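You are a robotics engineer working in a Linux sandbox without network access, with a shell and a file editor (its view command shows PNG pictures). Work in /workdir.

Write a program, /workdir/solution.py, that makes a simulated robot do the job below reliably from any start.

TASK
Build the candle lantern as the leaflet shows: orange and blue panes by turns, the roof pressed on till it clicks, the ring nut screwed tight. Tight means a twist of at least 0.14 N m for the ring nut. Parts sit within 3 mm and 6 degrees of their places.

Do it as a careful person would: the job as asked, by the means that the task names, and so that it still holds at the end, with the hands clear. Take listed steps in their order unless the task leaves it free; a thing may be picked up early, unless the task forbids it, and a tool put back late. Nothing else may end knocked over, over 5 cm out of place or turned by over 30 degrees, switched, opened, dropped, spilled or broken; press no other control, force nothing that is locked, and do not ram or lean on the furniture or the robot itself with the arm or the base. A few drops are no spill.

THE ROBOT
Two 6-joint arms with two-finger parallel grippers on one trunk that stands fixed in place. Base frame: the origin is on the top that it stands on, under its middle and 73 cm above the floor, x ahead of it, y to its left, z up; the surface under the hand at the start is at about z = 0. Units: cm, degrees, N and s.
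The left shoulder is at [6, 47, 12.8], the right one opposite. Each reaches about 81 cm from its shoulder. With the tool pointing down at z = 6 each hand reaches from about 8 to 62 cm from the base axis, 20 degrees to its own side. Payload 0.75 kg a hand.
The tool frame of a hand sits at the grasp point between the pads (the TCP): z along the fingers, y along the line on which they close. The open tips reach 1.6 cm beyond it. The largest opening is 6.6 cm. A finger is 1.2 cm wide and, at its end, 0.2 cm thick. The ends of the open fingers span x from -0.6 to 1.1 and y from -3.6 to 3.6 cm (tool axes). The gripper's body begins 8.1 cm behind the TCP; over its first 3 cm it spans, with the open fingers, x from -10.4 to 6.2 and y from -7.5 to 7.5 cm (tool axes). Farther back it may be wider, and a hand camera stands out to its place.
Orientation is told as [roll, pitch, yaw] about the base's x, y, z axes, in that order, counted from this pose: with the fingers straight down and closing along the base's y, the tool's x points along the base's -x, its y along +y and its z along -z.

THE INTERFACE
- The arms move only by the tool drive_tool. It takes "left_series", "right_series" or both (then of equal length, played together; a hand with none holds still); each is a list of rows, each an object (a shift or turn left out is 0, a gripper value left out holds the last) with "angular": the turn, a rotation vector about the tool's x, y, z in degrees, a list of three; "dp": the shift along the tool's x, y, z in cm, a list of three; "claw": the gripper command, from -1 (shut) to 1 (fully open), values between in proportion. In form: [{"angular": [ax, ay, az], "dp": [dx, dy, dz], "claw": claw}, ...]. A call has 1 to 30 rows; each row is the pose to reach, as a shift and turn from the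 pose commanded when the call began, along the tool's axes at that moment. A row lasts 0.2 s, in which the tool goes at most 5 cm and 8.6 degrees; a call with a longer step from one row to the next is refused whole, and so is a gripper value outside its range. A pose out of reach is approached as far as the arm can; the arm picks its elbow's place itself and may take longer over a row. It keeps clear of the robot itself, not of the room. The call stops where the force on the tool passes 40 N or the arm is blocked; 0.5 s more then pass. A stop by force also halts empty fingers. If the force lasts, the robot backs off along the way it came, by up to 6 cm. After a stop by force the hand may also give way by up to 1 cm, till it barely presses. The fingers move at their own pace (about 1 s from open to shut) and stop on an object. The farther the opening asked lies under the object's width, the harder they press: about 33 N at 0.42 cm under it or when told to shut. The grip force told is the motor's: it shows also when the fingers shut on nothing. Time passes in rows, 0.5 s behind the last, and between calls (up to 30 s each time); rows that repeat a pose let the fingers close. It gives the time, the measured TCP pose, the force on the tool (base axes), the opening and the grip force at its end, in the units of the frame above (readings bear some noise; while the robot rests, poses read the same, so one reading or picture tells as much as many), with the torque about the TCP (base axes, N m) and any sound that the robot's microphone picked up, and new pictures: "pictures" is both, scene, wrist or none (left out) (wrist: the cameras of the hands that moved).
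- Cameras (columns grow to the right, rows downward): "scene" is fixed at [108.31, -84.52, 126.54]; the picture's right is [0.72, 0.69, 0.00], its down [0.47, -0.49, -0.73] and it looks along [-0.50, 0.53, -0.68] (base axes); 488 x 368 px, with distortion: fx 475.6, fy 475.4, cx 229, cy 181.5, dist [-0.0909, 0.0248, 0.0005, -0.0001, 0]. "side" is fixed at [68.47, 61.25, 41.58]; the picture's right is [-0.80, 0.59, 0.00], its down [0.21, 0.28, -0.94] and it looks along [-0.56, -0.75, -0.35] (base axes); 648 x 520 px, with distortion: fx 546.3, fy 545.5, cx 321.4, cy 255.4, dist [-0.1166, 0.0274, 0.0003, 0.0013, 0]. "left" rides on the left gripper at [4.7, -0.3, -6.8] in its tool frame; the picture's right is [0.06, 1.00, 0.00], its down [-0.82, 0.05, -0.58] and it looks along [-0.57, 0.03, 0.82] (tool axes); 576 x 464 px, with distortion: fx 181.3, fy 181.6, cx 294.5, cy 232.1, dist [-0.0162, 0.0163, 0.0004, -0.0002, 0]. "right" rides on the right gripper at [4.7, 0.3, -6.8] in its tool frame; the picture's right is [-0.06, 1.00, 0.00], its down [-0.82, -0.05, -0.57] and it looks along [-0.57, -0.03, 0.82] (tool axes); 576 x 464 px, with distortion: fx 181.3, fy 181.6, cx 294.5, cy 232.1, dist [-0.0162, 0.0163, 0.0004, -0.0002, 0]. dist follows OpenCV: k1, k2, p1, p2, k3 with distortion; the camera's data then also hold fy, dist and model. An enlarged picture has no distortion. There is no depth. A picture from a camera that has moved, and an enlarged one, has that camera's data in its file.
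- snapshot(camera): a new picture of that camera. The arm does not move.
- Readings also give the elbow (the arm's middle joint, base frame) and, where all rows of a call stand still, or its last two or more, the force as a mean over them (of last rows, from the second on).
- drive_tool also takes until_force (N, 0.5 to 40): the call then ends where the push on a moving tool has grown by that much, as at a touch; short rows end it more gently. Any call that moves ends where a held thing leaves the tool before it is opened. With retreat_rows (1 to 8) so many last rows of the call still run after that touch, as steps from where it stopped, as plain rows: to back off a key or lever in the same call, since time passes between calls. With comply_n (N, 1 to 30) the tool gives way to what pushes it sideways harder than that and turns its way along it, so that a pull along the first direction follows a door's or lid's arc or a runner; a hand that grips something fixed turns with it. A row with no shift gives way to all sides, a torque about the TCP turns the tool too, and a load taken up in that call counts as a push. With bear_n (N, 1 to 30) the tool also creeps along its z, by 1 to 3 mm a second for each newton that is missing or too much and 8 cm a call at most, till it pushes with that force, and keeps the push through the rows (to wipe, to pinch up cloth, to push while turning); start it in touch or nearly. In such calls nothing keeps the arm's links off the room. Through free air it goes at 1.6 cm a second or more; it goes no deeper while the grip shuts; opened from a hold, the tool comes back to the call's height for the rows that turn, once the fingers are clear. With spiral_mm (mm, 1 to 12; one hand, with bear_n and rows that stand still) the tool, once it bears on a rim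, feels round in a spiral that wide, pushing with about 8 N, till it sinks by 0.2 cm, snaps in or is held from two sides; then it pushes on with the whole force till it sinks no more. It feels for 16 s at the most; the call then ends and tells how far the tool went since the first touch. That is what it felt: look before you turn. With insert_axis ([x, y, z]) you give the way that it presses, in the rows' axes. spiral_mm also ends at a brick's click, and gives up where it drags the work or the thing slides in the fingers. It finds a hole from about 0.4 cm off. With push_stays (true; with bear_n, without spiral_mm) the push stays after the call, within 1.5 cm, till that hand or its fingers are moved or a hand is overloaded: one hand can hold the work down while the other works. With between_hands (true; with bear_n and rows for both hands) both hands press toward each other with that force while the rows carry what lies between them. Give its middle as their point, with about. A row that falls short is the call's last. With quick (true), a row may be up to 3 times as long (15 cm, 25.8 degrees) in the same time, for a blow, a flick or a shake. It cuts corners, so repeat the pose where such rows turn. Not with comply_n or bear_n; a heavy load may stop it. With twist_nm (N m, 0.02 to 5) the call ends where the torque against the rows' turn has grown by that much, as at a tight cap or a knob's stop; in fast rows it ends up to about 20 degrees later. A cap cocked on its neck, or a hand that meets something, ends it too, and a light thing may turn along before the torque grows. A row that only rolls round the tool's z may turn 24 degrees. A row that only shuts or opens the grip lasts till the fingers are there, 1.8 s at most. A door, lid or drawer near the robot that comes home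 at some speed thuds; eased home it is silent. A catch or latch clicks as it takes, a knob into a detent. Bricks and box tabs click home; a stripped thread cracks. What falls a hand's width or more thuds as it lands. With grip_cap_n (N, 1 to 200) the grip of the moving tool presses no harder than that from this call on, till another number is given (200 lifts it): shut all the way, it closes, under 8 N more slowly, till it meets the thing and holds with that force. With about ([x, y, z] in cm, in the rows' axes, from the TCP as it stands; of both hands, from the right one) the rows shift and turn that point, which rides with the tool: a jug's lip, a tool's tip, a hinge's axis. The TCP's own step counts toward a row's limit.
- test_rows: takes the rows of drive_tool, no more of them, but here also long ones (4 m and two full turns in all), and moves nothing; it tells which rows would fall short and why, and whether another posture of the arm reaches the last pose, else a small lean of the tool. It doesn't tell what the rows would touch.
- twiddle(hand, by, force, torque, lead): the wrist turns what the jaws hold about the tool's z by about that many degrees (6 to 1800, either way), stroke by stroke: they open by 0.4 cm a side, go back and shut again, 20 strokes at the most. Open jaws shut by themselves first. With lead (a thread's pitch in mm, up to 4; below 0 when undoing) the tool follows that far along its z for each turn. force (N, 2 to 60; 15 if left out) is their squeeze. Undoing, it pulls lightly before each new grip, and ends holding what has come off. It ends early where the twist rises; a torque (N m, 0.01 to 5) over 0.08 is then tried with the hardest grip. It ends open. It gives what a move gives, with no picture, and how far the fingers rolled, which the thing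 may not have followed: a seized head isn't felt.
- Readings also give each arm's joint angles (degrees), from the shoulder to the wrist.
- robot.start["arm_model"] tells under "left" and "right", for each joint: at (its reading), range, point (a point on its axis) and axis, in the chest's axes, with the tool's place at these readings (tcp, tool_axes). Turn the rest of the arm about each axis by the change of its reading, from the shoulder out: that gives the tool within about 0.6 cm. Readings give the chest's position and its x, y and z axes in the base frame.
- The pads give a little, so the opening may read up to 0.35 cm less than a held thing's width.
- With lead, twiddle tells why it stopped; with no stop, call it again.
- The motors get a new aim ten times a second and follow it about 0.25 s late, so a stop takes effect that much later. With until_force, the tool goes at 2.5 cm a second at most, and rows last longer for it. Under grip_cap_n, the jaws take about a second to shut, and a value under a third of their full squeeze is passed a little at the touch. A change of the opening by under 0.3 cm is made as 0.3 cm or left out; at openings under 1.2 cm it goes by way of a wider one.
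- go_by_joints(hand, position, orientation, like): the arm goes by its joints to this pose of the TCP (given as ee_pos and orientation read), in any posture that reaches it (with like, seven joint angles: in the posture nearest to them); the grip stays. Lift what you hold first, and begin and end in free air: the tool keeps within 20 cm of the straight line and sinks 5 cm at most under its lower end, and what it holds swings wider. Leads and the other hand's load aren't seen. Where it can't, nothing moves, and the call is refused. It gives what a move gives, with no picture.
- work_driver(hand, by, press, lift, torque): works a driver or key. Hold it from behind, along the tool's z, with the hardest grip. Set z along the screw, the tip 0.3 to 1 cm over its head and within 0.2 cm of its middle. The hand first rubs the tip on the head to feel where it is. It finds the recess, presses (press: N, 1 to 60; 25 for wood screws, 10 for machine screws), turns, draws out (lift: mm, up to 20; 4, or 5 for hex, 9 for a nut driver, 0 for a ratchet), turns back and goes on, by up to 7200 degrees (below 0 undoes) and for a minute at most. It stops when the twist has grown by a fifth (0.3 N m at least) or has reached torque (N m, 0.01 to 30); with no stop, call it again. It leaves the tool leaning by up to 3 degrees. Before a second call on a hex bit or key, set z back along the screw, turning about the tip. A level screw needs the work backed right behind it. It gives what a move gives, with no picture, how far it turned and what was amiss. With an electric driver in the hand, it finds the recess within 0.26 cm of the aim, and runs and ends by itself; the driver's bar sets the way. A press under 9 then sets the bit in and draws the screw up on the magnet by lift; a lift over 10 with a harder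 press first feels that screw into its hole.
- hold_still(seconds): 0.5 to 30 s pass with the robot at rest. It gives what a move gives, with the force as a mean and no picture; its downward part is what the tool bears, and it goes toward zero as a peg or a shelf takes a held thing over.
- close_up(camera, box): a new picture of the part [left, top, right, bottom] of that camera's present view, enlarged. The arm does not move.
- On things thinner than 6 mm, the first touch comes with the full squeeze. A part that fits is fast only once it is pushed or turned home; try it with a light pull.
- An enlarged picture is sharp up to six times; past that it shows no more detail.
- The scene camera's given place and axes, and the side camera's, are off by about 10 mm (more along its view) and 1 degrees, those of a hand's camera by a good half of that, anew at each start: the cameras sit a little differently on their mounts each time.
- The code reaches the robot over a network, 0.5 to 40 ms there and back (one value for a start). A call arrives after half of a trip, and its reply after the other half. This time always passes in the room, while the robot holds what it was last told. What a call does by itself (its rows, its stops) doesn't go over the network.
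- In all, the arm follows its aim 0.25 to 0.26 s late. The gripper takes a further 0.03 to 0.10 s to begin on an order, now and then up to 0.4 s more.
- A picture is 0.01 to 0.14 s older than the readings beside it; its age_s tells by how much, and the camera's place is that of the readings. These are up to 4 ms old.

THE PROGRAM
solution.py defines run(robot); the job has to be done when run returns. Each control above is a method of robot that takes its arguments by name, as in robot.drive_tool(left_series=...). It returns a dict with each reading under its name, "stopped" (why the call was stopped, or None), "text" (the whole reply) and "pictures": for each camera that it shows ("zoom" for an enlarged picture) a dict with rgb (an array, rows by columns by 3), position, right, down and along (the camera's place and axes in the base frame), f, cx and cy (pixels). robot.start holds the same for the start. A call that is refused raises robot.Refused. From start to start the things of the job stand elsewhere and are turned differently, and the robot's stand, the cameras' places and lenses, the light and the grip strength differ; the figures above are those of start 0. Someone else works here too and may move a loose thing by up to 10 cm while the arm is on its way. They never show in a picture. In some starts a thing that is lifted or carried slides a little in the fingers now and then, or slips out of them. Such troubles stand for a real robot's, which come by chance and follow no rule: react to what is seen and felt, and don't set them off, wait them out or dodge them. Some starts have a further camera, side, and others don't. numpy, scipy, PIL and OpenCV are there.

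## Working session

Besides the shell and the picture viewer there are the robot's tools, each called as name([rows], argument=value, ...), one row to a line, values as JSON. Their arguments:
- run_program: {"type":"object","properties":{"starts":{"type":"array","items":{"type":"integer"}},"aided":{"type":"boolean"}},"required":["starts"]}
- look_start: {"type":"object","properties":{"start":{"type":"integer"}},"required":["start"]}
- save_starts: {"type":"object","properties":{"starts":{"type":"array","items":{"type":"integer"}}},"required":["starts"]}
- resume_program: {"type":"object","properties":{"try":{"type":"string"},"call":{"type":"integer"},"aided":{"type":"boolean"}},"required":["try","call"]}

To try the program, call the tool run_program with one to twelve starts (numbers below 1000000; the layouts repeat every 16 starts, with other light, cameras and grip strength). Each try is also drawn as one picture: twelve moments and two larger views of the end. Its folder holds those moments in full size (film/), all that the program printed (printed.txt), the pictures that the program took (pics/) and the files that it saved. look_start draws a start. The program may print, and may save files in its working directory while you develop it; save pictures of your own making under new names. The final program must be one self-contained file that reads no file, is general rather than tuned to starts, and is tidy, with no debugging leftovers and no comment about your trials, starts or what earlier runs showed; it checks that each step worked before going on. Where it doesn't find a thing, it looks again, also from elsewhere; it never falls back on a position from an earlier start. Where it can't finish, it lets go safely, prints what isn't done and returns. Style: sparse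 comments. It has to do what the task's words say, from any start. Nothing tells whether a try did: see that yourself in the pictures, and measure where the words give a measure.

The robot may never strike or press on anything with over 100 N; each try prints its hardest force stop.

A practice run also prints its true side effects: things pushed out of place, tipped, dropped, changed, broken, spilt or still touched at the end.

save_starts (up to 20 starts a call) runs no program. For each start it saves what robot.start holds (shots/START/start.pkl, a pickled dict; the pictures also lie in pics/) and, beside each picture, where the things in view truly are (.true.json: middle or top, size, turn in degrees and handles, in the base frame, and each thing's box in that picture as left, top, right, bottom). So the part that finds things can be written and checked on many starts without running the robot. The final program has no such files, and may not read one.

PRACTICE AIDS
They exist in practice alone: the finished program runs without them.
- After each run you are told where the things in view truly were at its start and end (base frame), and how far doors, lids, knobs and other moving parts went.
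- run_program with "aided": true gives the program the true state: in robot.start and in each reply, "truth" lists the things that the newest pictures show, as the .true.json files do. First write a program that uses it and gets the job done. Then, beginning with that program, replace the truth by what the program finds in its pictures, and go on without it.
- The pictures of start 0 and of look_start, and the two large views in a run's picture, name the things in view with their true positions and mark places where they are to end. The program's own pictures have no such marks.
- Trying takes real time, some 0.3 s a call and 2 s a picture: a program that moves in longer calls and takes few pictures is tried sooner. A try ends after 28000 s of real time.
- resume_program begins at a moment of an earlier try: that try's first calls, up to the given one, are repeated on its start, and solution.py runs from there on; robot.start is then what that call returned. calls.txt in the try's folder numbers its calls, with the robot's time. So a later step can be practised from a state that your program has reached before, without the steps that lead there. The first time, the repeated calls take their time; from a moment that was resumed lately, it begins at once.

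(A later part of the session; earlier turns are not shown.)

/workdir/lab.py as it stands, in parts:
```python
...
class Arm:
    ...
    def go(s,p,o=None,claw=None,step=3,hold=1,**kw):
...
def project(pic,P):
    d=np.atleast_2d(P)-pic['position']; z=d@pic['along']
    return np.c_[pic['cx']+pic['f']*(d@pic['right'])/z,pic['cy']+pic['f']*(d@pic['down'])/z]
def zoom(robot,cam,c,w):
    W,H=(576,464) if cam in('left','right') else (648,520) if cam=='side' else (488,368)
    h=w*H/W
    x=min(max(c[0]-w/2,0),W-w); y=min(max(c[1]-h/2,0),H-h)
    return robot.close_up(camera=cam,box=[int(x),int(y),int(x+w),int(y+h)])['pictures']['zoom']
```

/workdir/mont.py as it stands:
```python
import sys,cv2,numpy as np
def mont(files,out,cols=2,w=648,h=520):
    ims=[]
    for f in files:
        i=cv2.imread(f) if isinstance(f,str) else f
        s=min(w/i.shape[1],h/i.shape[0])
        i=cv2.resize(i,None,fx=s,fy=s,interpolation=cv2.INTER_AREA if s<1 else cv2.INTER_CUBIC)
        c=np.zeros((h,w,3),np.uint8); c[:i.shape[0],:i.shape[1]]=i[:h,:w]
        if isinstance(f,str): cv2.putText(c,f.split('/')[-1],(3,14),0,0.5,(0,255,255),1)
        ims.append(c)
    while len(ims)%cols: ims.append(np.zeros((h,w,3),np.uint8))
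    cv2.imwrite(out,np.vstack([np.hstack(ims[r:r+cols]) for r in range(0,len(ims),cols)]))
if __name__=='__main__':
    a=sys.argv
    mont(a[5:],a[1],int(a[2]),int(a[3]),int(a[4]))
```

```bash
cd /workdir; cut -c1-420 runs/003_start0/printed.txt | head -62 | sed 's/step right cmd//'; ls runs/003_start0/pics | grep png | tr '\n' ' '
```

```text
 left cmd [30. 28. 25.] [  0.   0. -30.] err [ 0.16 -0.21  0.03] [0.44 0.56 0.3 ] F [ 2.8 -2.8  1.9] w 6.6 [38.5, -9.1, 0.0, 95.9, 0.0, 93.8, 8.7] 2.2
clock: 2.2
left_ee_pos: [30.16, 27.79, 25.03]
left_orientation: [0.1, 0.7, -29.7]
left_wrist_force: [2.8, -2.8, 1.9]
left_torque: [0.04, 0.0, 0.03]
left_grip_width: 6.6
left_gripper_force: 0.1
left_joint angles: [38.5, -9.1, 0.0, 95.9, 0.0, 93.8, 8.7]
left_elbow: [6.92, 46.3, 43.41]
right_ee_pos: [30.16, -18.54, 25.5]
right_orientation: [-0.6, 0.3, 0.0]
right_wrist_force: [-0.5, -0.2, -0.3]
right_torque: [0.06, -0.06, 0.01]
right_grip_width: 6.6
right_gripper_force: 0.0
right_joint angles: [49.7, 3.4, 0.0, 80.7, -0.1, 96.5, 49.6]
right_elbow: [10.98, -41.09, 42.41]
left joints allow a turn about the tool's z of: [180.0, -160.0]
chest position: [0.0, 0.01, 12.79]
chest axes: [[1.0, 0.0, 0.0], [0.0, 1.0, 0.0], [0.0, 0.0, 1.0]]
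dict_keys(['stopped', 'text', 'clock', 'left_ee_pos', 'left_orientation', 'left_wrist_force', 'left_torque', 'left_grip_width', 'left_gripper_force', 'left_joint angles', 'left_elbow', 'right_ee_pos', 'right_orientation', 'right_wrist_force', 'right_torque', 'right_grip_width', 'right_gripper_force', 'right_joint angles', 'right_elbow', "left joints allow a turn about the tool's z of", 'chest position', 'chest axes',
[{'name': 'lantern frame', 'centre': [26.4, -10.3, 5.8], 'size': [16.0, 13.9, 11.5], 'yaw': 89.0, 'tilt': 0, 'foot_top_z': [0.0, 11.5]}, {'name': 'candle holder', 'centre': [16.8, 9.0, 2.6], 'size': [3.2, 3.2, 5.2], 'yaw': -146.0, 'tilt': 0, 'foot_top_z': [0.0, 5.2]}, {'name': 'short candle', 'centre': [25.1, 7.9, 2.9], 'size': [2.2, 2.2, 5.8], 'yaw': 140.0, 'tilt': 0, 'foot_top_z': [0.0, 5.8]}, {'name': 'orange pane
0 right cmd [ 26.4 -10.3  20. ] [0. 0. 0.] err [-0.28 -0.35  0.  ] [-0.9  0.3  0. ] F [-2.6 -4.2 -1.6] w 6.6 [61.1, 11.6, 0.0, 80.3, -0.1, 89.0, 61.0] 3.7
1 right cmd [ 26.4 -10.3  20. ] [ 0.  0. 60.] err [-0.13 -0.26  0.09] [-0.62  0.13 -0.1 ] F [-1.9 -4.1 -1.5] w 6.6 [61.0, 11.7, 0.0, 79.9, -0.2, 89.0, 1.0] 6.1
2 right cmd [ 26.4 -10.3  20. ] [  0.   0. 120.] err [-0.11 -0.15  0.12] [-0.41  0.11 -0.3 ] F [0.1 0.  0.2] w 6.6 [61.0, 11.8, 0.0, 79.9, -0.2, 88.8, -58.8] 8.5
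3 right cmd [ 26.4 -10.3  20. ] [  0.   0. -60.] err [-0.06 -0.14  0.11] [-0.36  0.02  0.6 ] F [0.8 0.5 0.3] w 6.6 [61.0, 11.8, 0.0, 79.8, -0.2, 88.7, 120.4] 13.6
4 right cmd [ 26.4 -10.3  20. ] [0. 0. 0.] err [-0.02 -0.19  0.1 ] [-0.5  0.1 -0.1] F [-1.5 -2.2 -0.1] w 6.6 [60.9, 11.9, 0.0, 79.7, -0.1, 88.9, 61.0] 16.0
5 right cmd [ 20.6 -10.3  15. ] [ 0.  0. 90.] err [ 0.08  0.05 -0.78] [-1.8   0.51 -0.41] F [1.9 5.8 1.1] w 6.6 [68.3, 10.0, 0.0, 93.7, -0.2, 78.2, -21.3] 19.0
6 right cmd [ 28.4 -10.3  15. ] [-0. 20. -0.] err [-0.04 -0.17  0.14] [-0.47 -0.1   0.17] F [-3.8 -4.1 -1.6] w 6.6 [51.6, 22.9, 0.0, 75.1, 15.2, 94.9, 51.0] 21.9
7 right cmd [ 30.4 -10.3  16. ] [-0. 35. -0.] err [-0.11 -0.08  0.08] [-0.41 -0.3   0.09] F [-4.7 -5.4 -1.2] w 6.6 [45.9, 32.9, 0.0, 61.5, 25.5, 109.8, 49.4] 23.2
 right cmd [ 26.4 -10.3  21. ] [ 0.  0. -0.] err [ 0.19  0.16 -1.02] [-1.9   1.    0.22] F [2.6 5.5 1.7] w 6.6 [60.8, 13.9, 0.0, 77.2, 0.0, 91.1, 60.5] 25.0
 right cmd [ 26.4 -10.3  21. ] [ 0.  0. 90.] err [ 0.14  0.13 -1.01] [-1.8   0.71 -0.41] F [ 1.4  1.9 -1. ] w 6.6 [61.0, 13.7, 0.0, 77.5, -0.3, 90.9, -28.7] 27.9
 [ 26.5 -10.3  21. ] [ 0.  0. 90.] err [ 0.04  0.12 -1.  ] [-1.8   0.71 -0.41] F [ 0.5  1.6 -0.1] w 6.6 [61.0, 13.6, 0.0, 77.5, -0.3, 90.9, -28.7] 28.7
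 [ 26.6 -10.3  21. ] [ 0.  0. 90.] err [-0.06  0.12 -0.98] [-1.8   0.7  -0.21] F [-0.5 -0.9 -1.7] w 6.6 [61.0, 13.6, 0.0, 77.5, -0.3, 90.9, -28.9] 29.4
 [ 26.7 -10.3  21. ] [ 0.  0. 90.] err [-0.18  0.11 -0.93] [-1.8   0.7  -0.21] F [-1.2 -1.3 -1.8] w 6.6 [61.0, 13.6, 0.0, 77.4, -0.3, 91.0, -28.9] 30.2
 [ 26.8 -10.3  21. ] [ 0.  0. 90.] err [-0.16  0.04 -0.89] [-1.8   0.7  -0.21] F [-2.3 -2.1 -1.8] w 6.6 [60.8, 13.6, 0.0, 77.3, -0.3, 91.1, -29.1] 30.9
 [ 26.9 -10.3  21. ] [ 0.  0. 90.] err [-0.22  0.08 -0.78] [-1.7   0.7  -0.21] F [-1.1 -2.6 -2.9] w 6.6 [60.8, 13.6, 0.0, 77.2, -0.3, 91.1, -29.1] 31.6
 [ 27.  -10.3  21. ] [ 0.  0. 90.] err [-0.2   0.04 -0.76] [-1.6   0.6  -0.11] F [-1.3 -2.1 -2.3] w 6.6 [60.6, 13.6, 0.0, 77.1, -0.3, 91.1, -29.3] 32.4
 [ 26.9 -10.3  21. ] [ 0.  0. 90.] err [-0.09  0.05 -0.74] [-1.6   0.6  -0.11] F [-1.9 -2.2 -2.2] w 6.6 [60.6, 13.6, 0.0, 77.1, -0.3, 91.1, -29.3] 33.1
 [ 26.8 -10.3  21. ] [ 0.  0. 90.] err [ 0.02  0.06 -0.71] [-1.6   0.6  -0.11] F [-1.4 -1.1 -1.1] w 6.6 [60.6, 13.6, 0.0, 77.0, -0.3, 91.1, -29.3] 33.8
 [ 26.7 -10.3  21. ] [ 0.  0. 90.] err [ 0.07  0.09 -0.7 ] [-1.6   0.6  -0.11] F [ 1.4  0.1 -1.5] w 6.6 [60.7, 13.6, 0.0, 77.0, -0.3, 91.1, -29.3] 34.5
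 [ 26.6 -10.3  21. ] [ 0.  0. 90.] err [ 0.1   0.12 -0.68] [-1.6   0.6  -0.11] F [1.9 3.5 0.4] w 6.6 [60.8, 13.5, 0.0, 77.0, -0.3, 91.1, -29.2] 35.3
 [ 26.5 -10.3  21. ] [ 0.  0. 90.] err [ 0.11  0.16 -0.68] [-1.6   0.6  -0.11] F [ 2.4  1.5 -0.6] w 6.6 [60.9, 13.5, 0.0, 77.0, -0.3, 91.1, -29.1] 36.0
 [ 26.4 -10.3  21. ] [ 0.  0. 90.] err [ 0.11  0.18 -0.66] [-1.6   0.6  -0.11] F [2.6 3.3 1. ] w 6.6 [61.0, 13.5, 0.0, 77.0, -0.3, 91.1, -28.9] 36.7
 [ 26.3 -10.3  21. ] [ 0.  0. 90.] err [ 0.2   0.17 -0.66] [-1.6   0.6  -0.11] F [2.1 3.8 0.6] w 6.6 [61.0, 13.5, 0.0, 77.1, -0.3, 91.1, -28.9] 37.5
 [ 26.2 -10.3  21. ] [ 0.  0. 90.] err [ 0.19  0.2  -0.74] [-1.7   0.6  -0.11] F [1.9 4.5 3.1] w 6.6 [61.2, 13.5, 0.0, 77.2, -0.3, 91.1, -28.7] 38.2
 [ 26.2 -10.2  21. ] [ 0.  0. 90.] err [ 0.13  0.05 -0.81] [-1.8   0.7  -0.11] F [ 1.7  1.5 -0.8] w 6.6 [61.3, 13.5, 0.0, 77.4, -0.3, 91.1, -28.7] 38.9
 [ 26.2 -10.1  21. ] [ 0.  0. 90.] err [ 0.13 -0.05 -0.8 ] [-1.8   0.7  -0.11] F [1.  1.4 0.2] w 6.6 [61.3, 13.5, 0.0, 77.4, -0.3, 91.1, -28.7] 39.6
 [ 26.2 -10.   21. ] [ 0.  0. 90.] err [ 0.01 -0.06 -0.77] [-1.8   0.7  -0.11] F [-0.4 -1.  -2.6] w 6.6 [61.5, 13.4, 0.0, 77.3, -0.3, 91.1, -28.5] 40.4
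 [26.2 -9.9 21. ] [ 0.  0. 90.] err [ 0.01 -0.14 -0.74] [-1.8   0.6  -0.11] F [-0.2 -2.2 -1.7] w 6.6 [61.5, 13.4, 0.0, 77.3, -0.3, 91.2, -28.5] 41.1
 [26.2 -9.8 21. ] [ 0.  0. 90.] err [-0.02 -0.09 -0.56] [-1.4   0.5  -0.11] F [-1.2 -2.5 -1.3] w 6.6 [61.6, 13.4, 0.0, 76.9, -0.3, 91.2, -28.4] 41.8
 [26.2 -9.7 21. ] [ 0.  0. 90.] err [-0.08 -0.11 -0.48] [-1.4  0.4 -0.1] F [-2.2 -3.5 -2.5] w 6.6 [61.7, 13.4, 0.0, 76.8, -0.3, 91.2, -28.2] 42.5
 [26.2 -9.8 21. ] [ 0.  0. 90.] err [-0.08 -0.01 -0.43] [-1.3  0.4 -0.1] F [-0.5 -1.3 -2.3] w 6.6 [61.7, 13.4, 0.0, 76.7, -0.3, 91.3, -28.2] 43.3
 [26.2 -9.9 21. ] [ 0.  0. 90.] err [-0.1   0.09 -0.42] [-1.3  0.4 -0.1] F [0.5 0.7 0.9] w 6.6 [61.7, 13.4, 0.0, 76.7, -0.3, 91.3, -28.2] 44.0
 [ 26.2 -10.   21. ] [ 0.  0. 90.] err [-0.1   0.18 -0.42] [-1.3  0.4 -0.1] F [0.6 2.1 0. ] w 6.6 [61.7, 13.4, 0.0, 76.7, -0.3, 91.3, -28.2] 44.7
 [ 26.2 -10.1  21. ] [ 0.  0. 90.] err [-0.12  0.17 -0.6 ] [-1.6   0.5  -0.11] F [2.4 3.7 1.6] w 6.6 [61.7, 13.4, 0.0, 77.0, -0.3, 91.3, -28.2] 45.5
 [ 26.2 -10.2  21. ] [ 0.  0. 90.] err [-0.09  0.24 -0.61] [-1.6   0.5  -0.11] F [1.3 4.7 2.4] w 6.6 [61.7, 13.4, 0.0, 77.1, -0.3, 91.2, -28.2] 46.2
 [ 26.2 -10.3  21. ] [ 0.  0. 90.] err [ 0.    0.27 -0.63] [-1.6   0.5  -0.21] F [2.4 4.2 0.6] w 6.6 [61.5, 13.4, 0.0, 77.1, -0.3, 91.2, -28.4] 46.9
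 [ 26.2 -10.4  21. ] [ 0.  0. 90.] err [-0.02  0.3  -0.72] [-1.8   0.6  -0.21] F [2.3 3.5 1.4] w 6.6 [61.5, 13.4, 0.0, 77.3, -0.3, 91.2, -28.4] 47.6
 [ 26.2 -10.5  21. ] [ 0.  0. 90.] err [ 0.04  0.23 -0.95] [-2.1   0.8  -0.21] F [2.9 5.5 0.9] w 6.6 [61.3, 13.3, 0.0, 77.8, -0.3, 91.1, -28.6] 48.4
 [ 26.2 -10.5  21.1] [ 0.  0. 90.] err [ 0.04  0.22 -1.04] [-2.1   0.8  -0.21] F [2.1 2.7 0.1] w 6.6 [61.3, 13.3, 0.0, 77.8, -0.3, 91.1, -28.6] 49.1
000_left.png 000_right.png 000_scene.png 000_side.png 001_left.png 002_right.png 003_zoom.png 004_right.png 006_zoom.png 007_right.png 008_zoom.png 009_right.png 011_zoom.png 012_right.png 013_zoom.png 014_right.png 016_zoom.png 017_right.png 018_zoom.png 019_right.png 020_zoom.png 023_zoom.png 025_zoom.png 
```

```bash
cd /workdir; P=runs/003_start0/pics; python3 mont.py tmp/m1.png 3 576 464 $(ls $P/*zoom.png | head -8); python3 mont.py tmp/m2.png 2 648 520 $(ls $P/*zoom.png | tail -2)
```

```text
(no output)
```

View /workdir/tmp/m1.png

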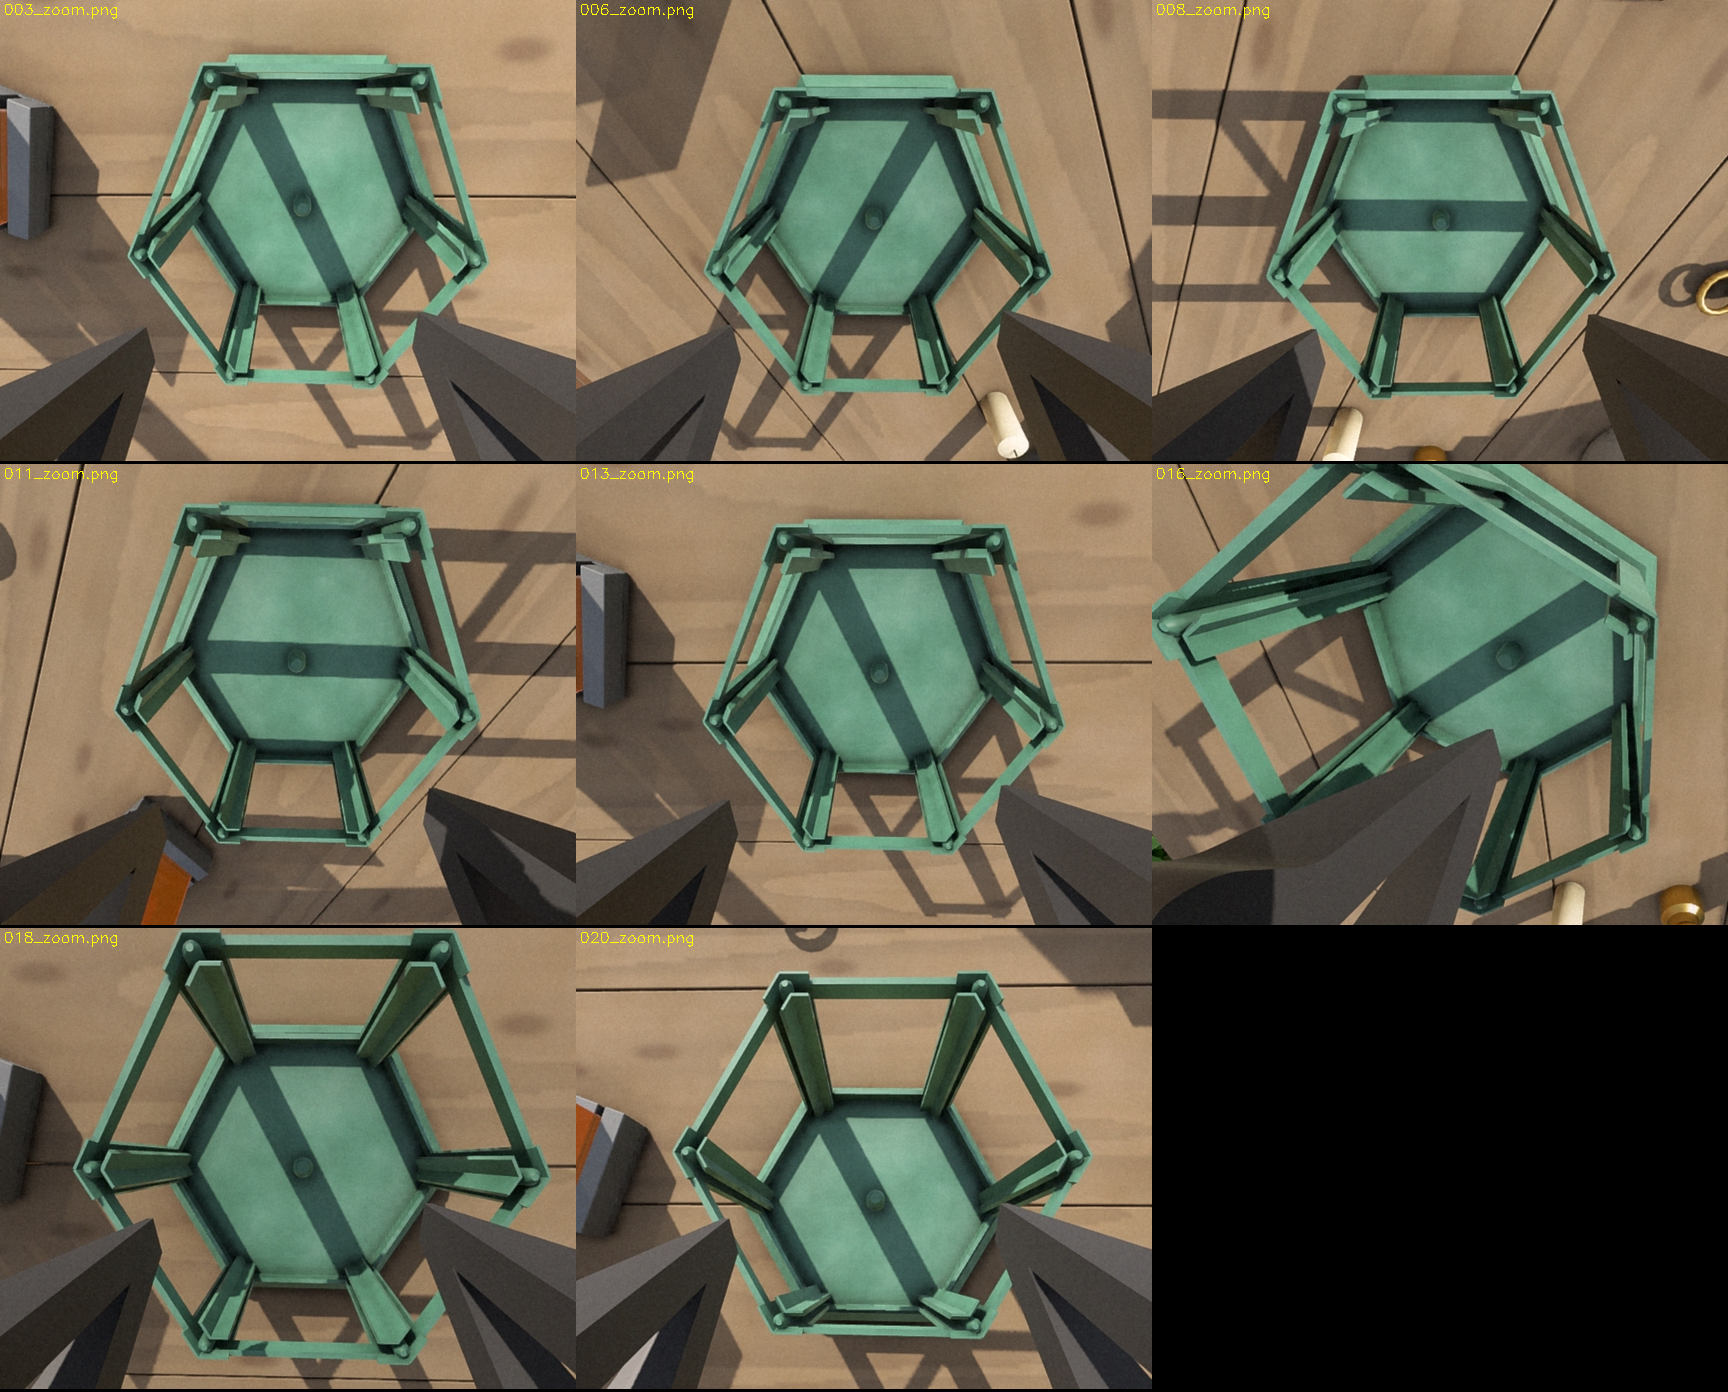

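View /workdir/tmp/m2.png

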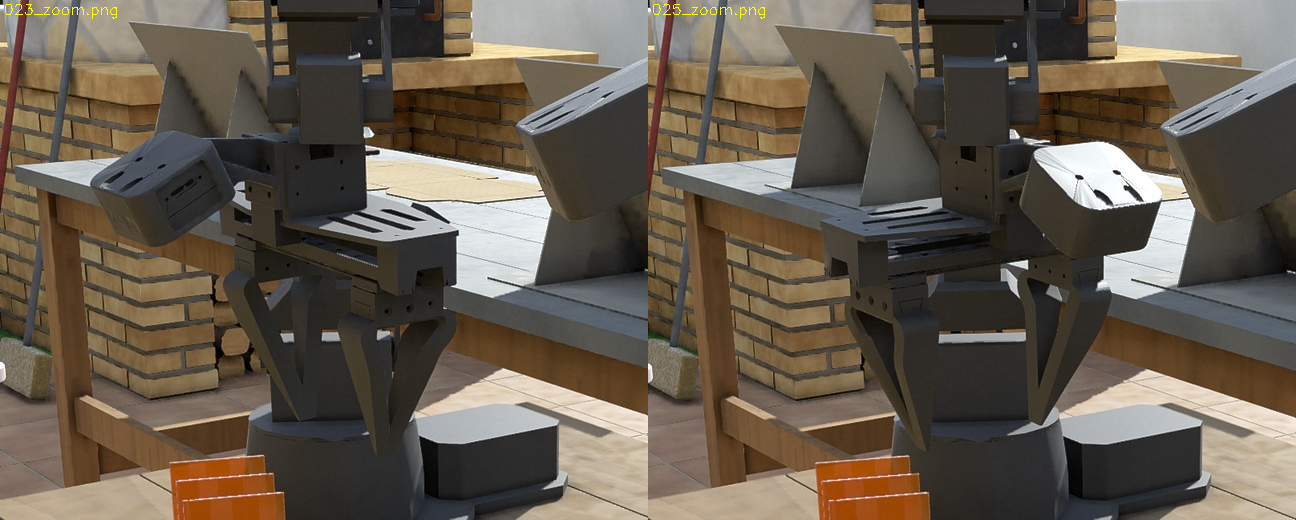

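```bash
cd /workdir; cat > solution.py <<'E'
import sys; sys.path.insert(0,'/workdir')
from lab import *
def run(robot):
    R=Arm(robot,'right'); L=Arm(robot,'left')
    pic=robot.start['pictures']['side']
    c=np.array([26.4,-10.3,0])
    for P in ([0,7,11],[5,3.5,11],[0,0,2],[5,3.5,2]):
        zoom(robot,'side',project(pic,c+P)[0],108 )
    r=L.go([30,28,25],[0,0,-30])
    for k,(dx,dy,z,o,P) in enumerate([(4.7-6,-3.5,15,[0,0,0],[-6,-3.5,11.5]),(4.7-6,0,15,[0,0,0],[-6,0,11.5]),(-2,3,15,[0,0,0],[6,3.5,11]),(-2,3,15,[0,0,0],[-6,3.5,11]),(-2,3,15,[0,0,0],[0,0,2]),(-2,3,15,[0,0,0],[6,3,2])]):
        r=R.go([c[0]+dx,c[1]+dy,z],o,pictures='wrist')
        pic=r['pictures']['right']
        zoom(robot,'right',project(pic,c+P)[0],110 if k!=1 else 160)
    R.go([25,-15,22]); 
    for o,p in (([0,0,0],[12,-15.7,8]),([0,0,-90],[6.8,-21,7])):
        R.go([p[0],p[1],22],o)
        r=R.go(p,o,pictures='wrist')
        zoom(robot,'right',project(r['pictures']['right'],[6.8,-15.7,1.4])[0],130)
    R.go([10,-25,22])
    L.go([14,16,24],[0,0,-60])
    for o,p,P in (([0,0,-60],[14,12,13],[16.8,9,3]),([0,0,-60],[19,5,15],[16.8,9,3]),([0,0,-60],[5,17,17],[4.3,16.1,5])):
        L.go([p[0],p[1],20],o)
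        r=L.go(p,o,pictures='wrist')
        zoom(robot,'left',project(r['pictures']['left'],P)[0],110 if P[0]>10 else 260)
E
```

```text
(no output)
```

run_program(starts=[0])

```text
start 0: the program ran to its end; ended at 31 s after 35 calls; force stops 0; side effects: none; picture: runs/004_start0/film.png
truly, at the start (base frame, cm): lantern frame middle [26.4, -10.3, 5.8], turned 89.0 degrees; candle holder middle [16.8, 9.0, 2.6], turned -146.0 degrees; short candle middle [25.1, 7.9, 2.9], turned 140.0 degrees; orange pane middle [21.7, -34.5, 5.6], turned 160.0 degrees; orange pane middle [23.1, -30.8, 5.6], turned 160.0 degrees; orange pane middle [24.5, -27.0, 5.6], turned 160.0 degrees; blue pane middle [25.2, 16.9, 5.6], turned -164.0 degrees; blue pane middle [24.0, 20.7, 5.6], turned -164.0 degrees; blue pane middle [22.9, 24.6, 5.6], turned -164.0 degrees; lantern roof middle [4.3, 16.1, 4.2], turned 95.0 degrees; ring nut middle [6.8, -15.7, 1.4], turned 129.0 degrees; pane holder middle [24.1, 20.6, 1.3], turned 106.0 degrees; pane holder middle [23.2, -30.7, 1.3], turned 70.0 degrees
truly, at the end (base frame, cm): lantern frame middle [26.4, -10.3, 5.8], turned 89.0 degrees; candle holder middle [16.8, 9.0, 2.6], turned -146.0 degrees; short candle middle [25.1, 7.9, 2.9], turned 140.0 degrees; orange pane middle [21.7, -34.5, 5.6], turned 160.0 degrees; orange pane middle [23.1, -30.8, 5.6], turned 160.0 degrees; orange pane middle [24.5, -27.0, 5.6], turned 160.0 degrees; blue pane middle [25.2, 16.9, 5.6], turned -164.0 degrees; blue pane middle [24.0, 20.7, 5.6], turned -164.0 degrees; blue pane middle [22.9, 24.6, 5.6], turned -164.0 degrees; lantern roof middle [4.3, 16.1, 4.2], turned 95.0 degrees; ring nut middle [6.8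, -15.7, 1.4], turned 129.0 degrees; pane holder middle [23.2, -30.7, 1.3], turned 70.0 degrees; pane holder middle [24.1, 20.6, 1.3], turned 106.0 degrees; leaflet middle [-16.1, 3.8, 13.3], turned 90.0 degrees
```

```bash
cd /workdir; P=runs/004_start0/pics; Z=($(ls $P/*zoom.png)); python3 mont.py tmp/m1.png 2 648 520 ${Z[@]:0:4}; python3 mont.py tmp/m2.png 3 576 464 ${Z[@]:4:6};python3 mont.py tmp/m3.png 3 576 464 ${Z[@]:10:6}
```

```text
(no output)
```

View /workdir/tmp/m1.png

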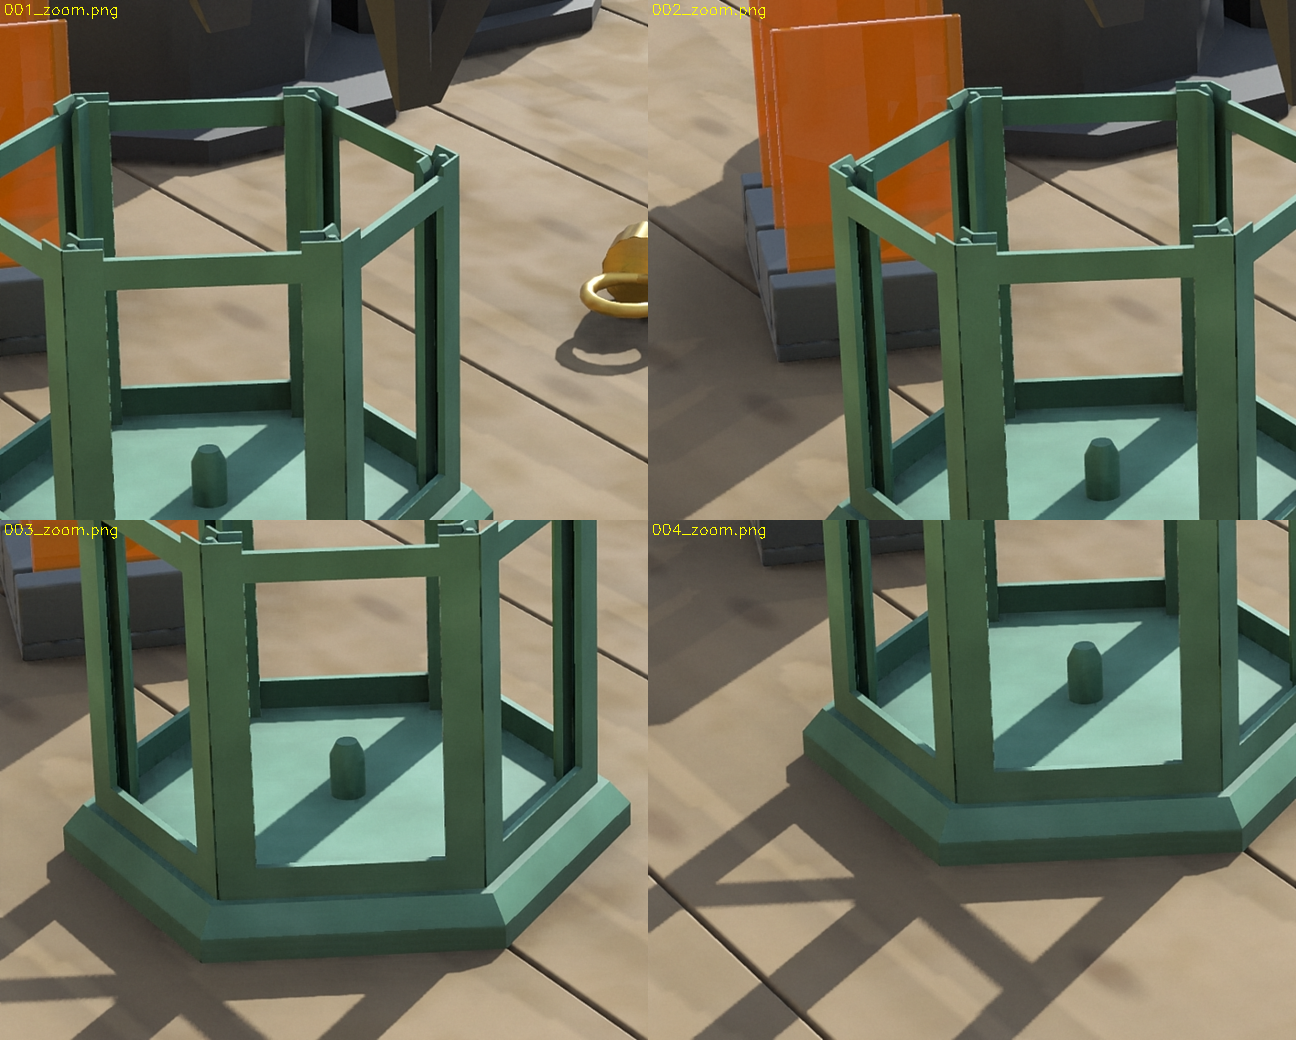

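View /workdir/tmp/m2.png

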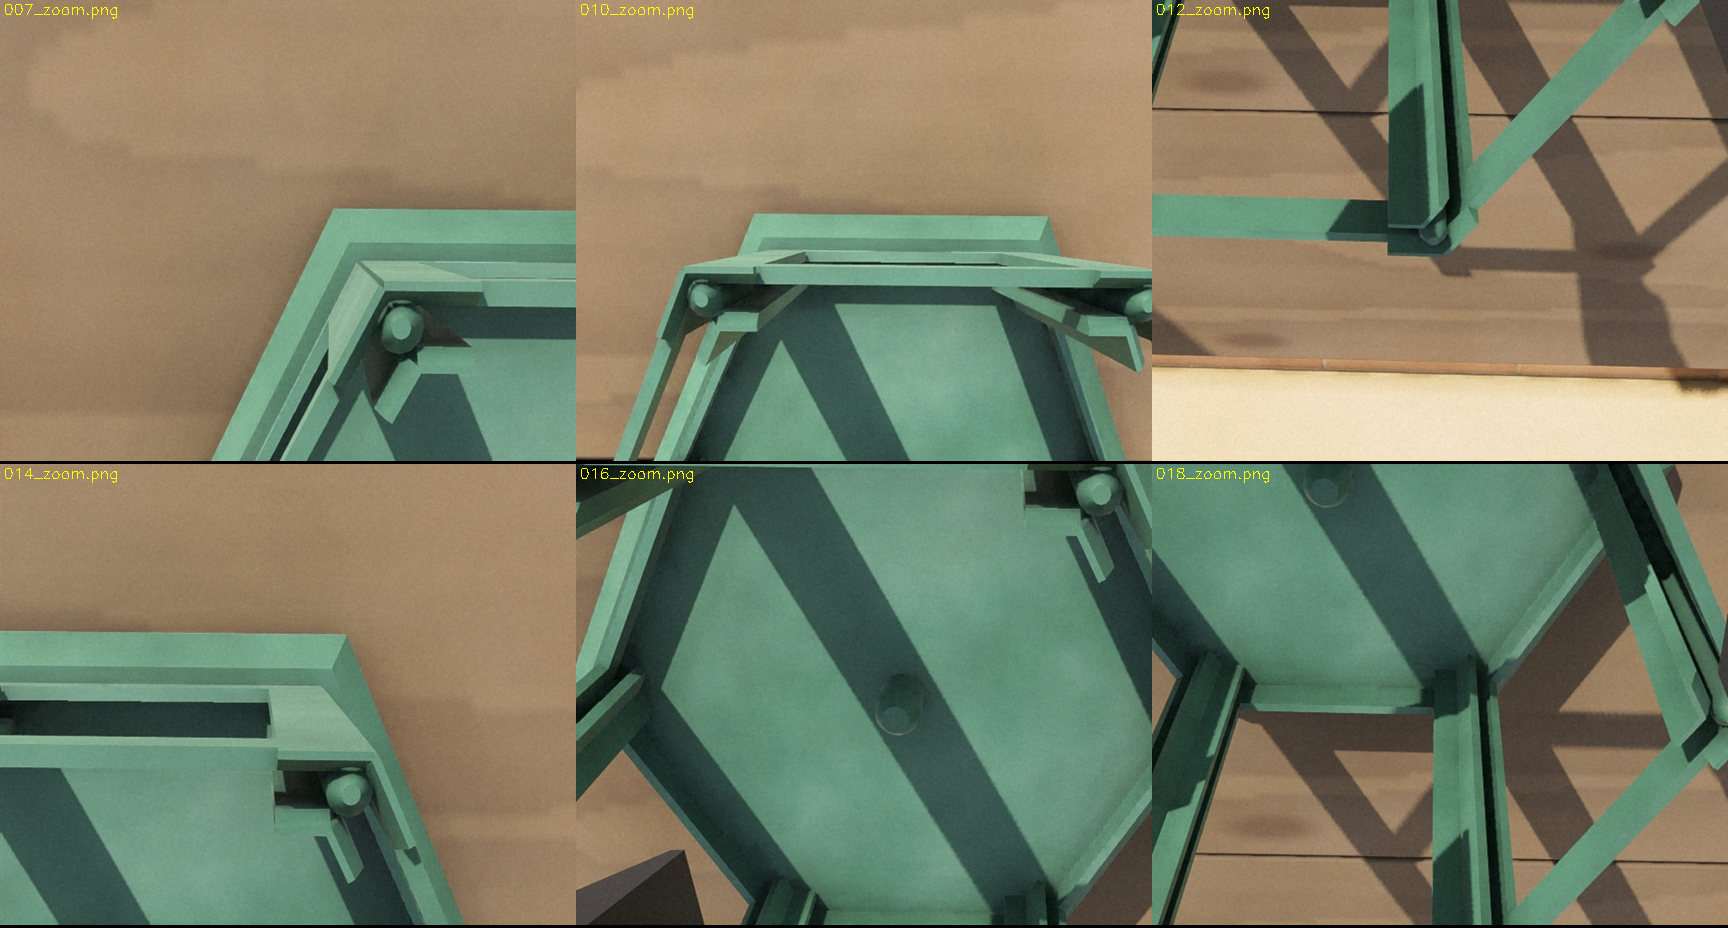

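View /workdir/tmp/m3.png

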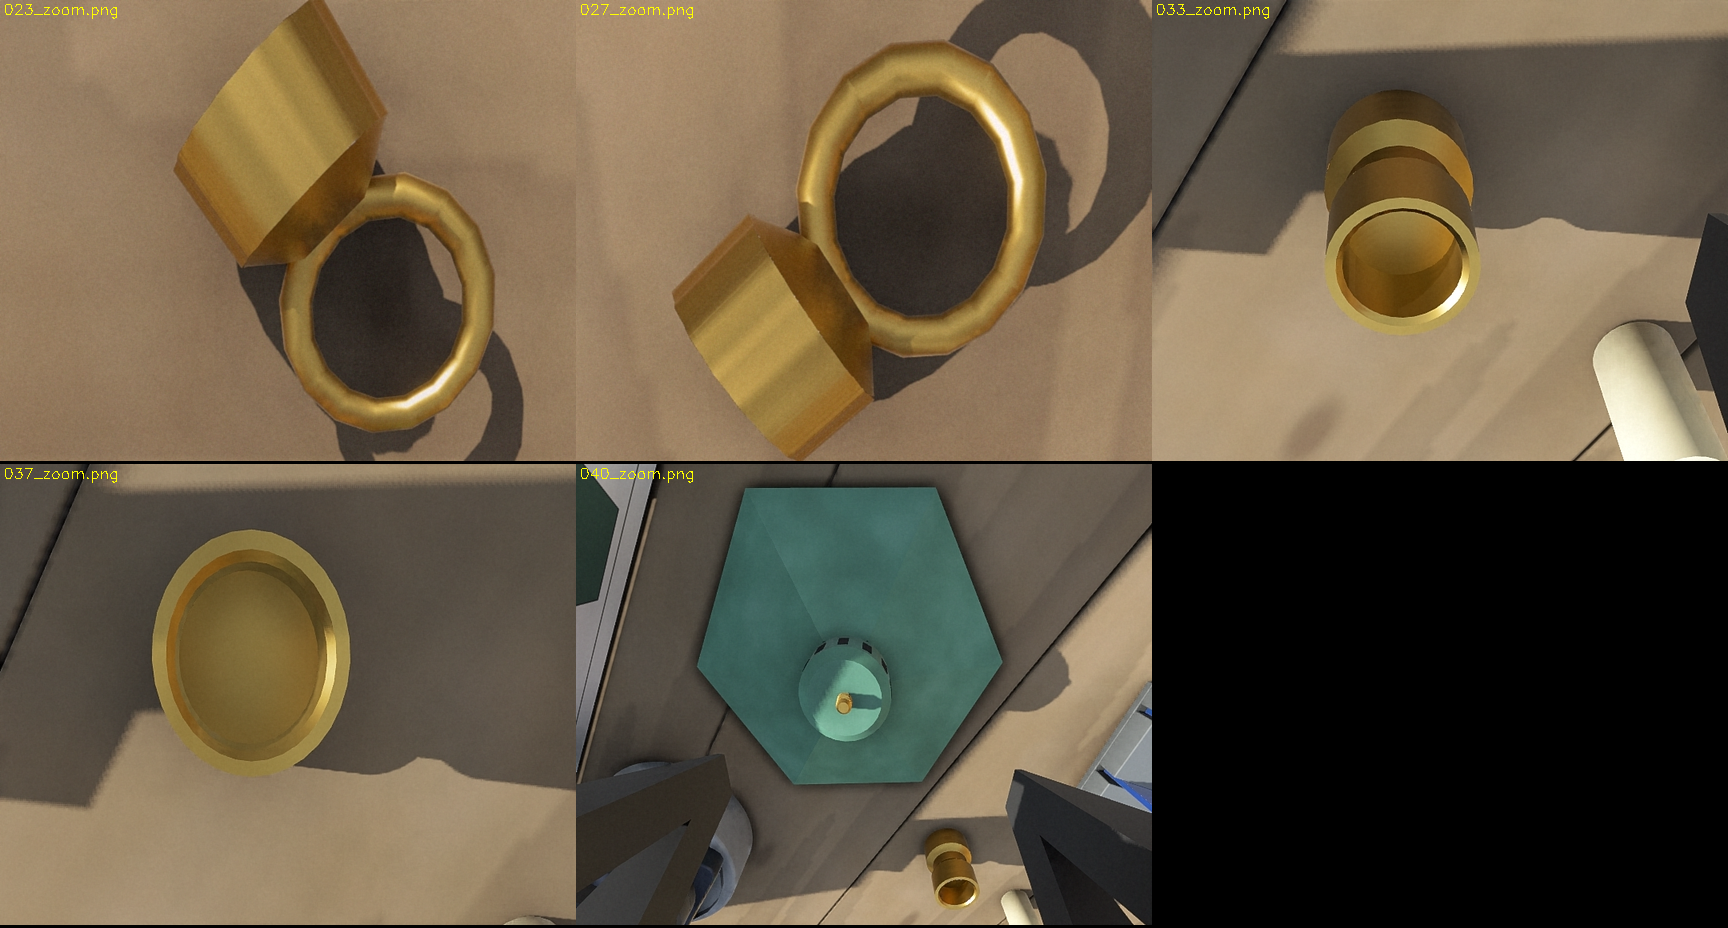

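```bash
cd /workdir; mkdir -p src; cat > src/a_geom.py <<'E'
"""Build the candle lantern: holder, candle, orange panes, blue panes, roof, ring nut.

Lengths are in cm, angles in degrees, poses are 4x4 matrices.
"""
import cv2
import numpy as np
from scipy.spatial import ConvexHull
from scipy.spatial.transform import Rotation

X, Y, Z = np.eye(3)
norm = np.linalg.norm


def turn(axis, angle):
    return Rotation.from_rotvec(np.asarray(axis, float) * angle, degrees=True).as_matrix()


def pose(p=(0, 0, 0), R=None):
    T = np.eye(4)
    T[:3, 3] = p
    if R is not None:
        T[:3, :3] = R
    return T


def spin(axis, angle):
    return pose(R=turn(axis, angle))


def flat(x, y, yaw=0.0, z=0.0):
    return pose((x, y, z), turn(Z, yaw))


def inv(T):
    return pose(-T[:3, :3].T @ T[:3, 3], T[:3, :3].T)


def apply(T, points):
    return np.asarray(points, float) @ T[:3, :3].T + T[:3, 3]


def rotvec(R):
    return Rotation.from_matrix(R[:3, :3]).as_rotvec(degrees=True)


def screw(d):
    return pose(d[:3], turn(d[3:], 1.0))


def unscrew(T):
    return np.r_[T[:3, 3], rotvec(T)]


def heading(v):
    return np.degrees(np.arctan2(v[1], v[0]))


def toward(angle):
    return np.array([np.cos(np.radians(angle)), np.sin(np.radians(angle)), 0.0])


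def wrap(angle, period=360.0):
    return (angle + period / 2) % period - period / 2


def angle_between(a, b):
    return np.degrees(np.arctan2(norm(np.cross(a, b)), np.dot(a, b)))


def align(a, b):
    """The smallest rotation that takes direction a to direction b."""
    axis = np.cross(a, b)
    return turn(axis / max(norm(axis), 1e-12), angle_between(a, b))
E
cat > src/b_kin.py <<'E'


# ---------------------------------------------------------------- arm kinematics

DOWN = np.diag([-1.0, 1.0, -1.0])
UPPER_ARM, FOREARM, HAND = 30.594, 30.0, 19.97
UPPER_ARM_LEAN = 11.31
JOINT_RANGE = np.array([[-175, 175], [-104, 70], [2, 178], [-175, 175], [-105, 126], [-175, 175]], float)
TOOL_IN_WRIST = np.array([[0.0, 0.0, 1.0], [0.0, 1.0, 0.0], [-1.0, 0.0, 0.0]])


def down(yaw):
    return turn(Z, yaw) @ DOWN


class Kinematics:
    """Joints: waist, shoulder, elbow, forearm roll, wrist pitch, wrist roll."""

    def __init__(self, shoulder):
        self.shoulder = np.asarray(shoulder, float)

    def chain(self, q):
        """Tool pose, with a point and the direction of each joint axis."""
        R1 = turn(Z, q[0])
        elbow = self.shoulder + R1 @ turn(Y, q[1] + UPPER_ARM_LEAN) @ Z * UPPER_ARM
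        R3 = R1 @ turn(Y, q[1] + q[2] - 90)
        wrist = elbow + R3 @ X * FOREARM
        R4 = R3 @ turn(X, q[3])
        R6 = R4 @ turn(Y, q[4]) @ turn(X, q[5])
        points = np.array([self.shoulder, self.shoulder, elbow, wrist, wrist, wrist])
        axes = np.array([Z, R1[:, 1], R1[:, 1], R3[:, 0], R4[:, 1], R6[:, 0]])
        return pose(wrist + R6[:, 0] * HAND, R6 @ TOOL_IN_WRIST), points, axes

    def forward(self, q):
        return self.chain(q)[0]

    def inverse(self, T):
        """Joint angles with the elbow up and the wrist bent down, or None."""
        v = T[:3, 3] - HAND * T[:3, 2] - self.shoulder
        reach = norm(v)
        cosine = (reach ** 2 - UPPER_ARM ** 2 - FOREARM ** 2) / (2 * UPPER_ARM * FOREARM)
        if abs(cosine) >= 1:
            return None
        bend = np.arccos(cosine)
        lean = np.arctan2(norm(v[:2]), v[2]) - np.arctan2(FOREARM * np.sin(bend), UPPER_ARM + FOREARM * cosine)
        q = [heading(v), np.degrees(lean) - UPPER_ARM_LEAN, np.degrees(bend) + UPPER_ARM_LEAN]
        M = (turn(Z, q[0]) @ turn(Y, q[1] + q[2] - 90)).T @ T[:3, :3] @ TOOL_IN_WRIST.T
        wrist = np.arctan2(M[1, 0], -M[2, 0]), np.arccos(np.clip(M[0, 0], -1, 1)), np.arctan2(M[0, 1], M[0, 2])
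        return np.r_[q, np.degrees(wrist)]
E
cat > /tmp/t.py <<'E'
exec(open('/workdir/src/a_geom.py').read()+open('/workdir/src/b_kin.py').read())
import pickle
for s in (0,1,4,8):
    d=pickle.load(open(f'/workdir/shots/{s}/start.pkl','rb'))
    for side,sg in (('left',1),('right',-1)):
        K=Kinematics([6,47*sg,12.8])
        T=pose(d[side+'_ee_pos'],Rotation.from_euler('xyz',d[side+'_orientation'],degrees=True).as_matrix()@DOWN)
        q=K.inverse(T); print(side,q.round(2),d['arm_model'][side]['at'],np.abs(K.forward(q)-T).max())
        p=d['pictures'][side]; C=pose(p['position'],np.array([p['right'],p['down'],p['along']]).T)
        print('   ',(inv(T)@C)[:3].round(3).tolist())
E
python3 /tmp/t.py
```

```text
left [-53.83  27.05  52.15   0.11 101.46 -53.81] [53.83, 27.09, 0.0, 52.11, -0.08, 101.44, 53.76] 1.7763568394002505e-14
    [[0.058, -0.817, -0.574, 4.726], [0.998, 0.047, 0.034, -0.377], [-0.001, -0.575, 0.818, -6.93]]
right [49.71  3.23 80.93 -0.1  96.42 49.7 ] [49.72, 3.38, 0.0, 80.75, -0.06, 96.52, 49.63] 2.559801329238276e-16
    [[-0.061, -0.818, -0.572, 4.616], [0.998, -0.05, -0.035, 0.23], [-0.001, -0.574, 0.819, -6.868]]
left [-5.3920e+01  3.1190e+01  3.9170e+01 -5.0000e-02  1.1042e+02 -5.3830e+01] [53.92, 31.26, 0.0, 39.07, 0.04, 110.48, 53.81] 4.440892098500626e-15
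    [[0.059, -0.816, -0.575, 4.74], [0.998, 0.048, 0.034, -0.385], [0.0, -0.576, 0.817, -6.953]]
right [ 4.940e+01  3.020e+00  7.202e+01 -2.000e-02  1.056e+02  4.939e+01] [49.42, 3.16, 0.0, 71.84, 0.01, 105.64, 49.32] 1.7763568394002505e-14
    [[-0.06, -0.816, -0.575, 4.628], [0.998, -0.049, -0.035, 0.25], [0.0, -0.576, 0.817, -6.88]]
left [-2.224e+01 -3.600e-01  9.084e+01  9.000e-02  9.010e+01 -2.214e+01] [22.2, -0.32, 0.0, 90.8, -0.04, 90.15, 22.06] 1.0658141036401503e-14
    [[0.059, -0.817, -0.574, 4.85], [0.998, 0.049, 0.034, -0.202], [-0.0, -0.575, 0.818, -6.919]]
right [ 5.5660e+01  3.9680e+01  3.0200e+01 -1.0000e-02  1.1084e+02  5.5660e+01] [55.66, 40.04, 0.0, 29.56, 0.01, 111.17, 55.56] 6.217248937900877e-15
    [[-0.059, -0.817, -0.574, 4.798], [0.998, -0.048, -0.034, 0.218], [0.0, -0.575, 0.818, -6.879]]
left [-48.88  -5.07  77.3    0.11 108.34 -48.84] [48.82, -5.03, 0.0, 77.23, -0.03, 108.39, 48.77] 7.105427357601002e-15
    [[0.06, -0.817, -0.573, 4.806], [0.998, 0.049, 0.034, -0.22], [0.001, -0.574, 0.819, -6.927]]
right [ 5.5450e+01  3.8270e+01  3.2940e+01 -4.0000e-02  1.0973e+02  5.5440e+01] [55.46, 38.43, 0.0, 32.72, 0.0, 109.81, 55.36] 1.4210854715202004e-14
    [[-0.059, -0.817, -0.574, 4.79], [0.998, -0.048, -0.033, 0.214], [-0.0, -0.575, 0.818, -6.852]]
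```

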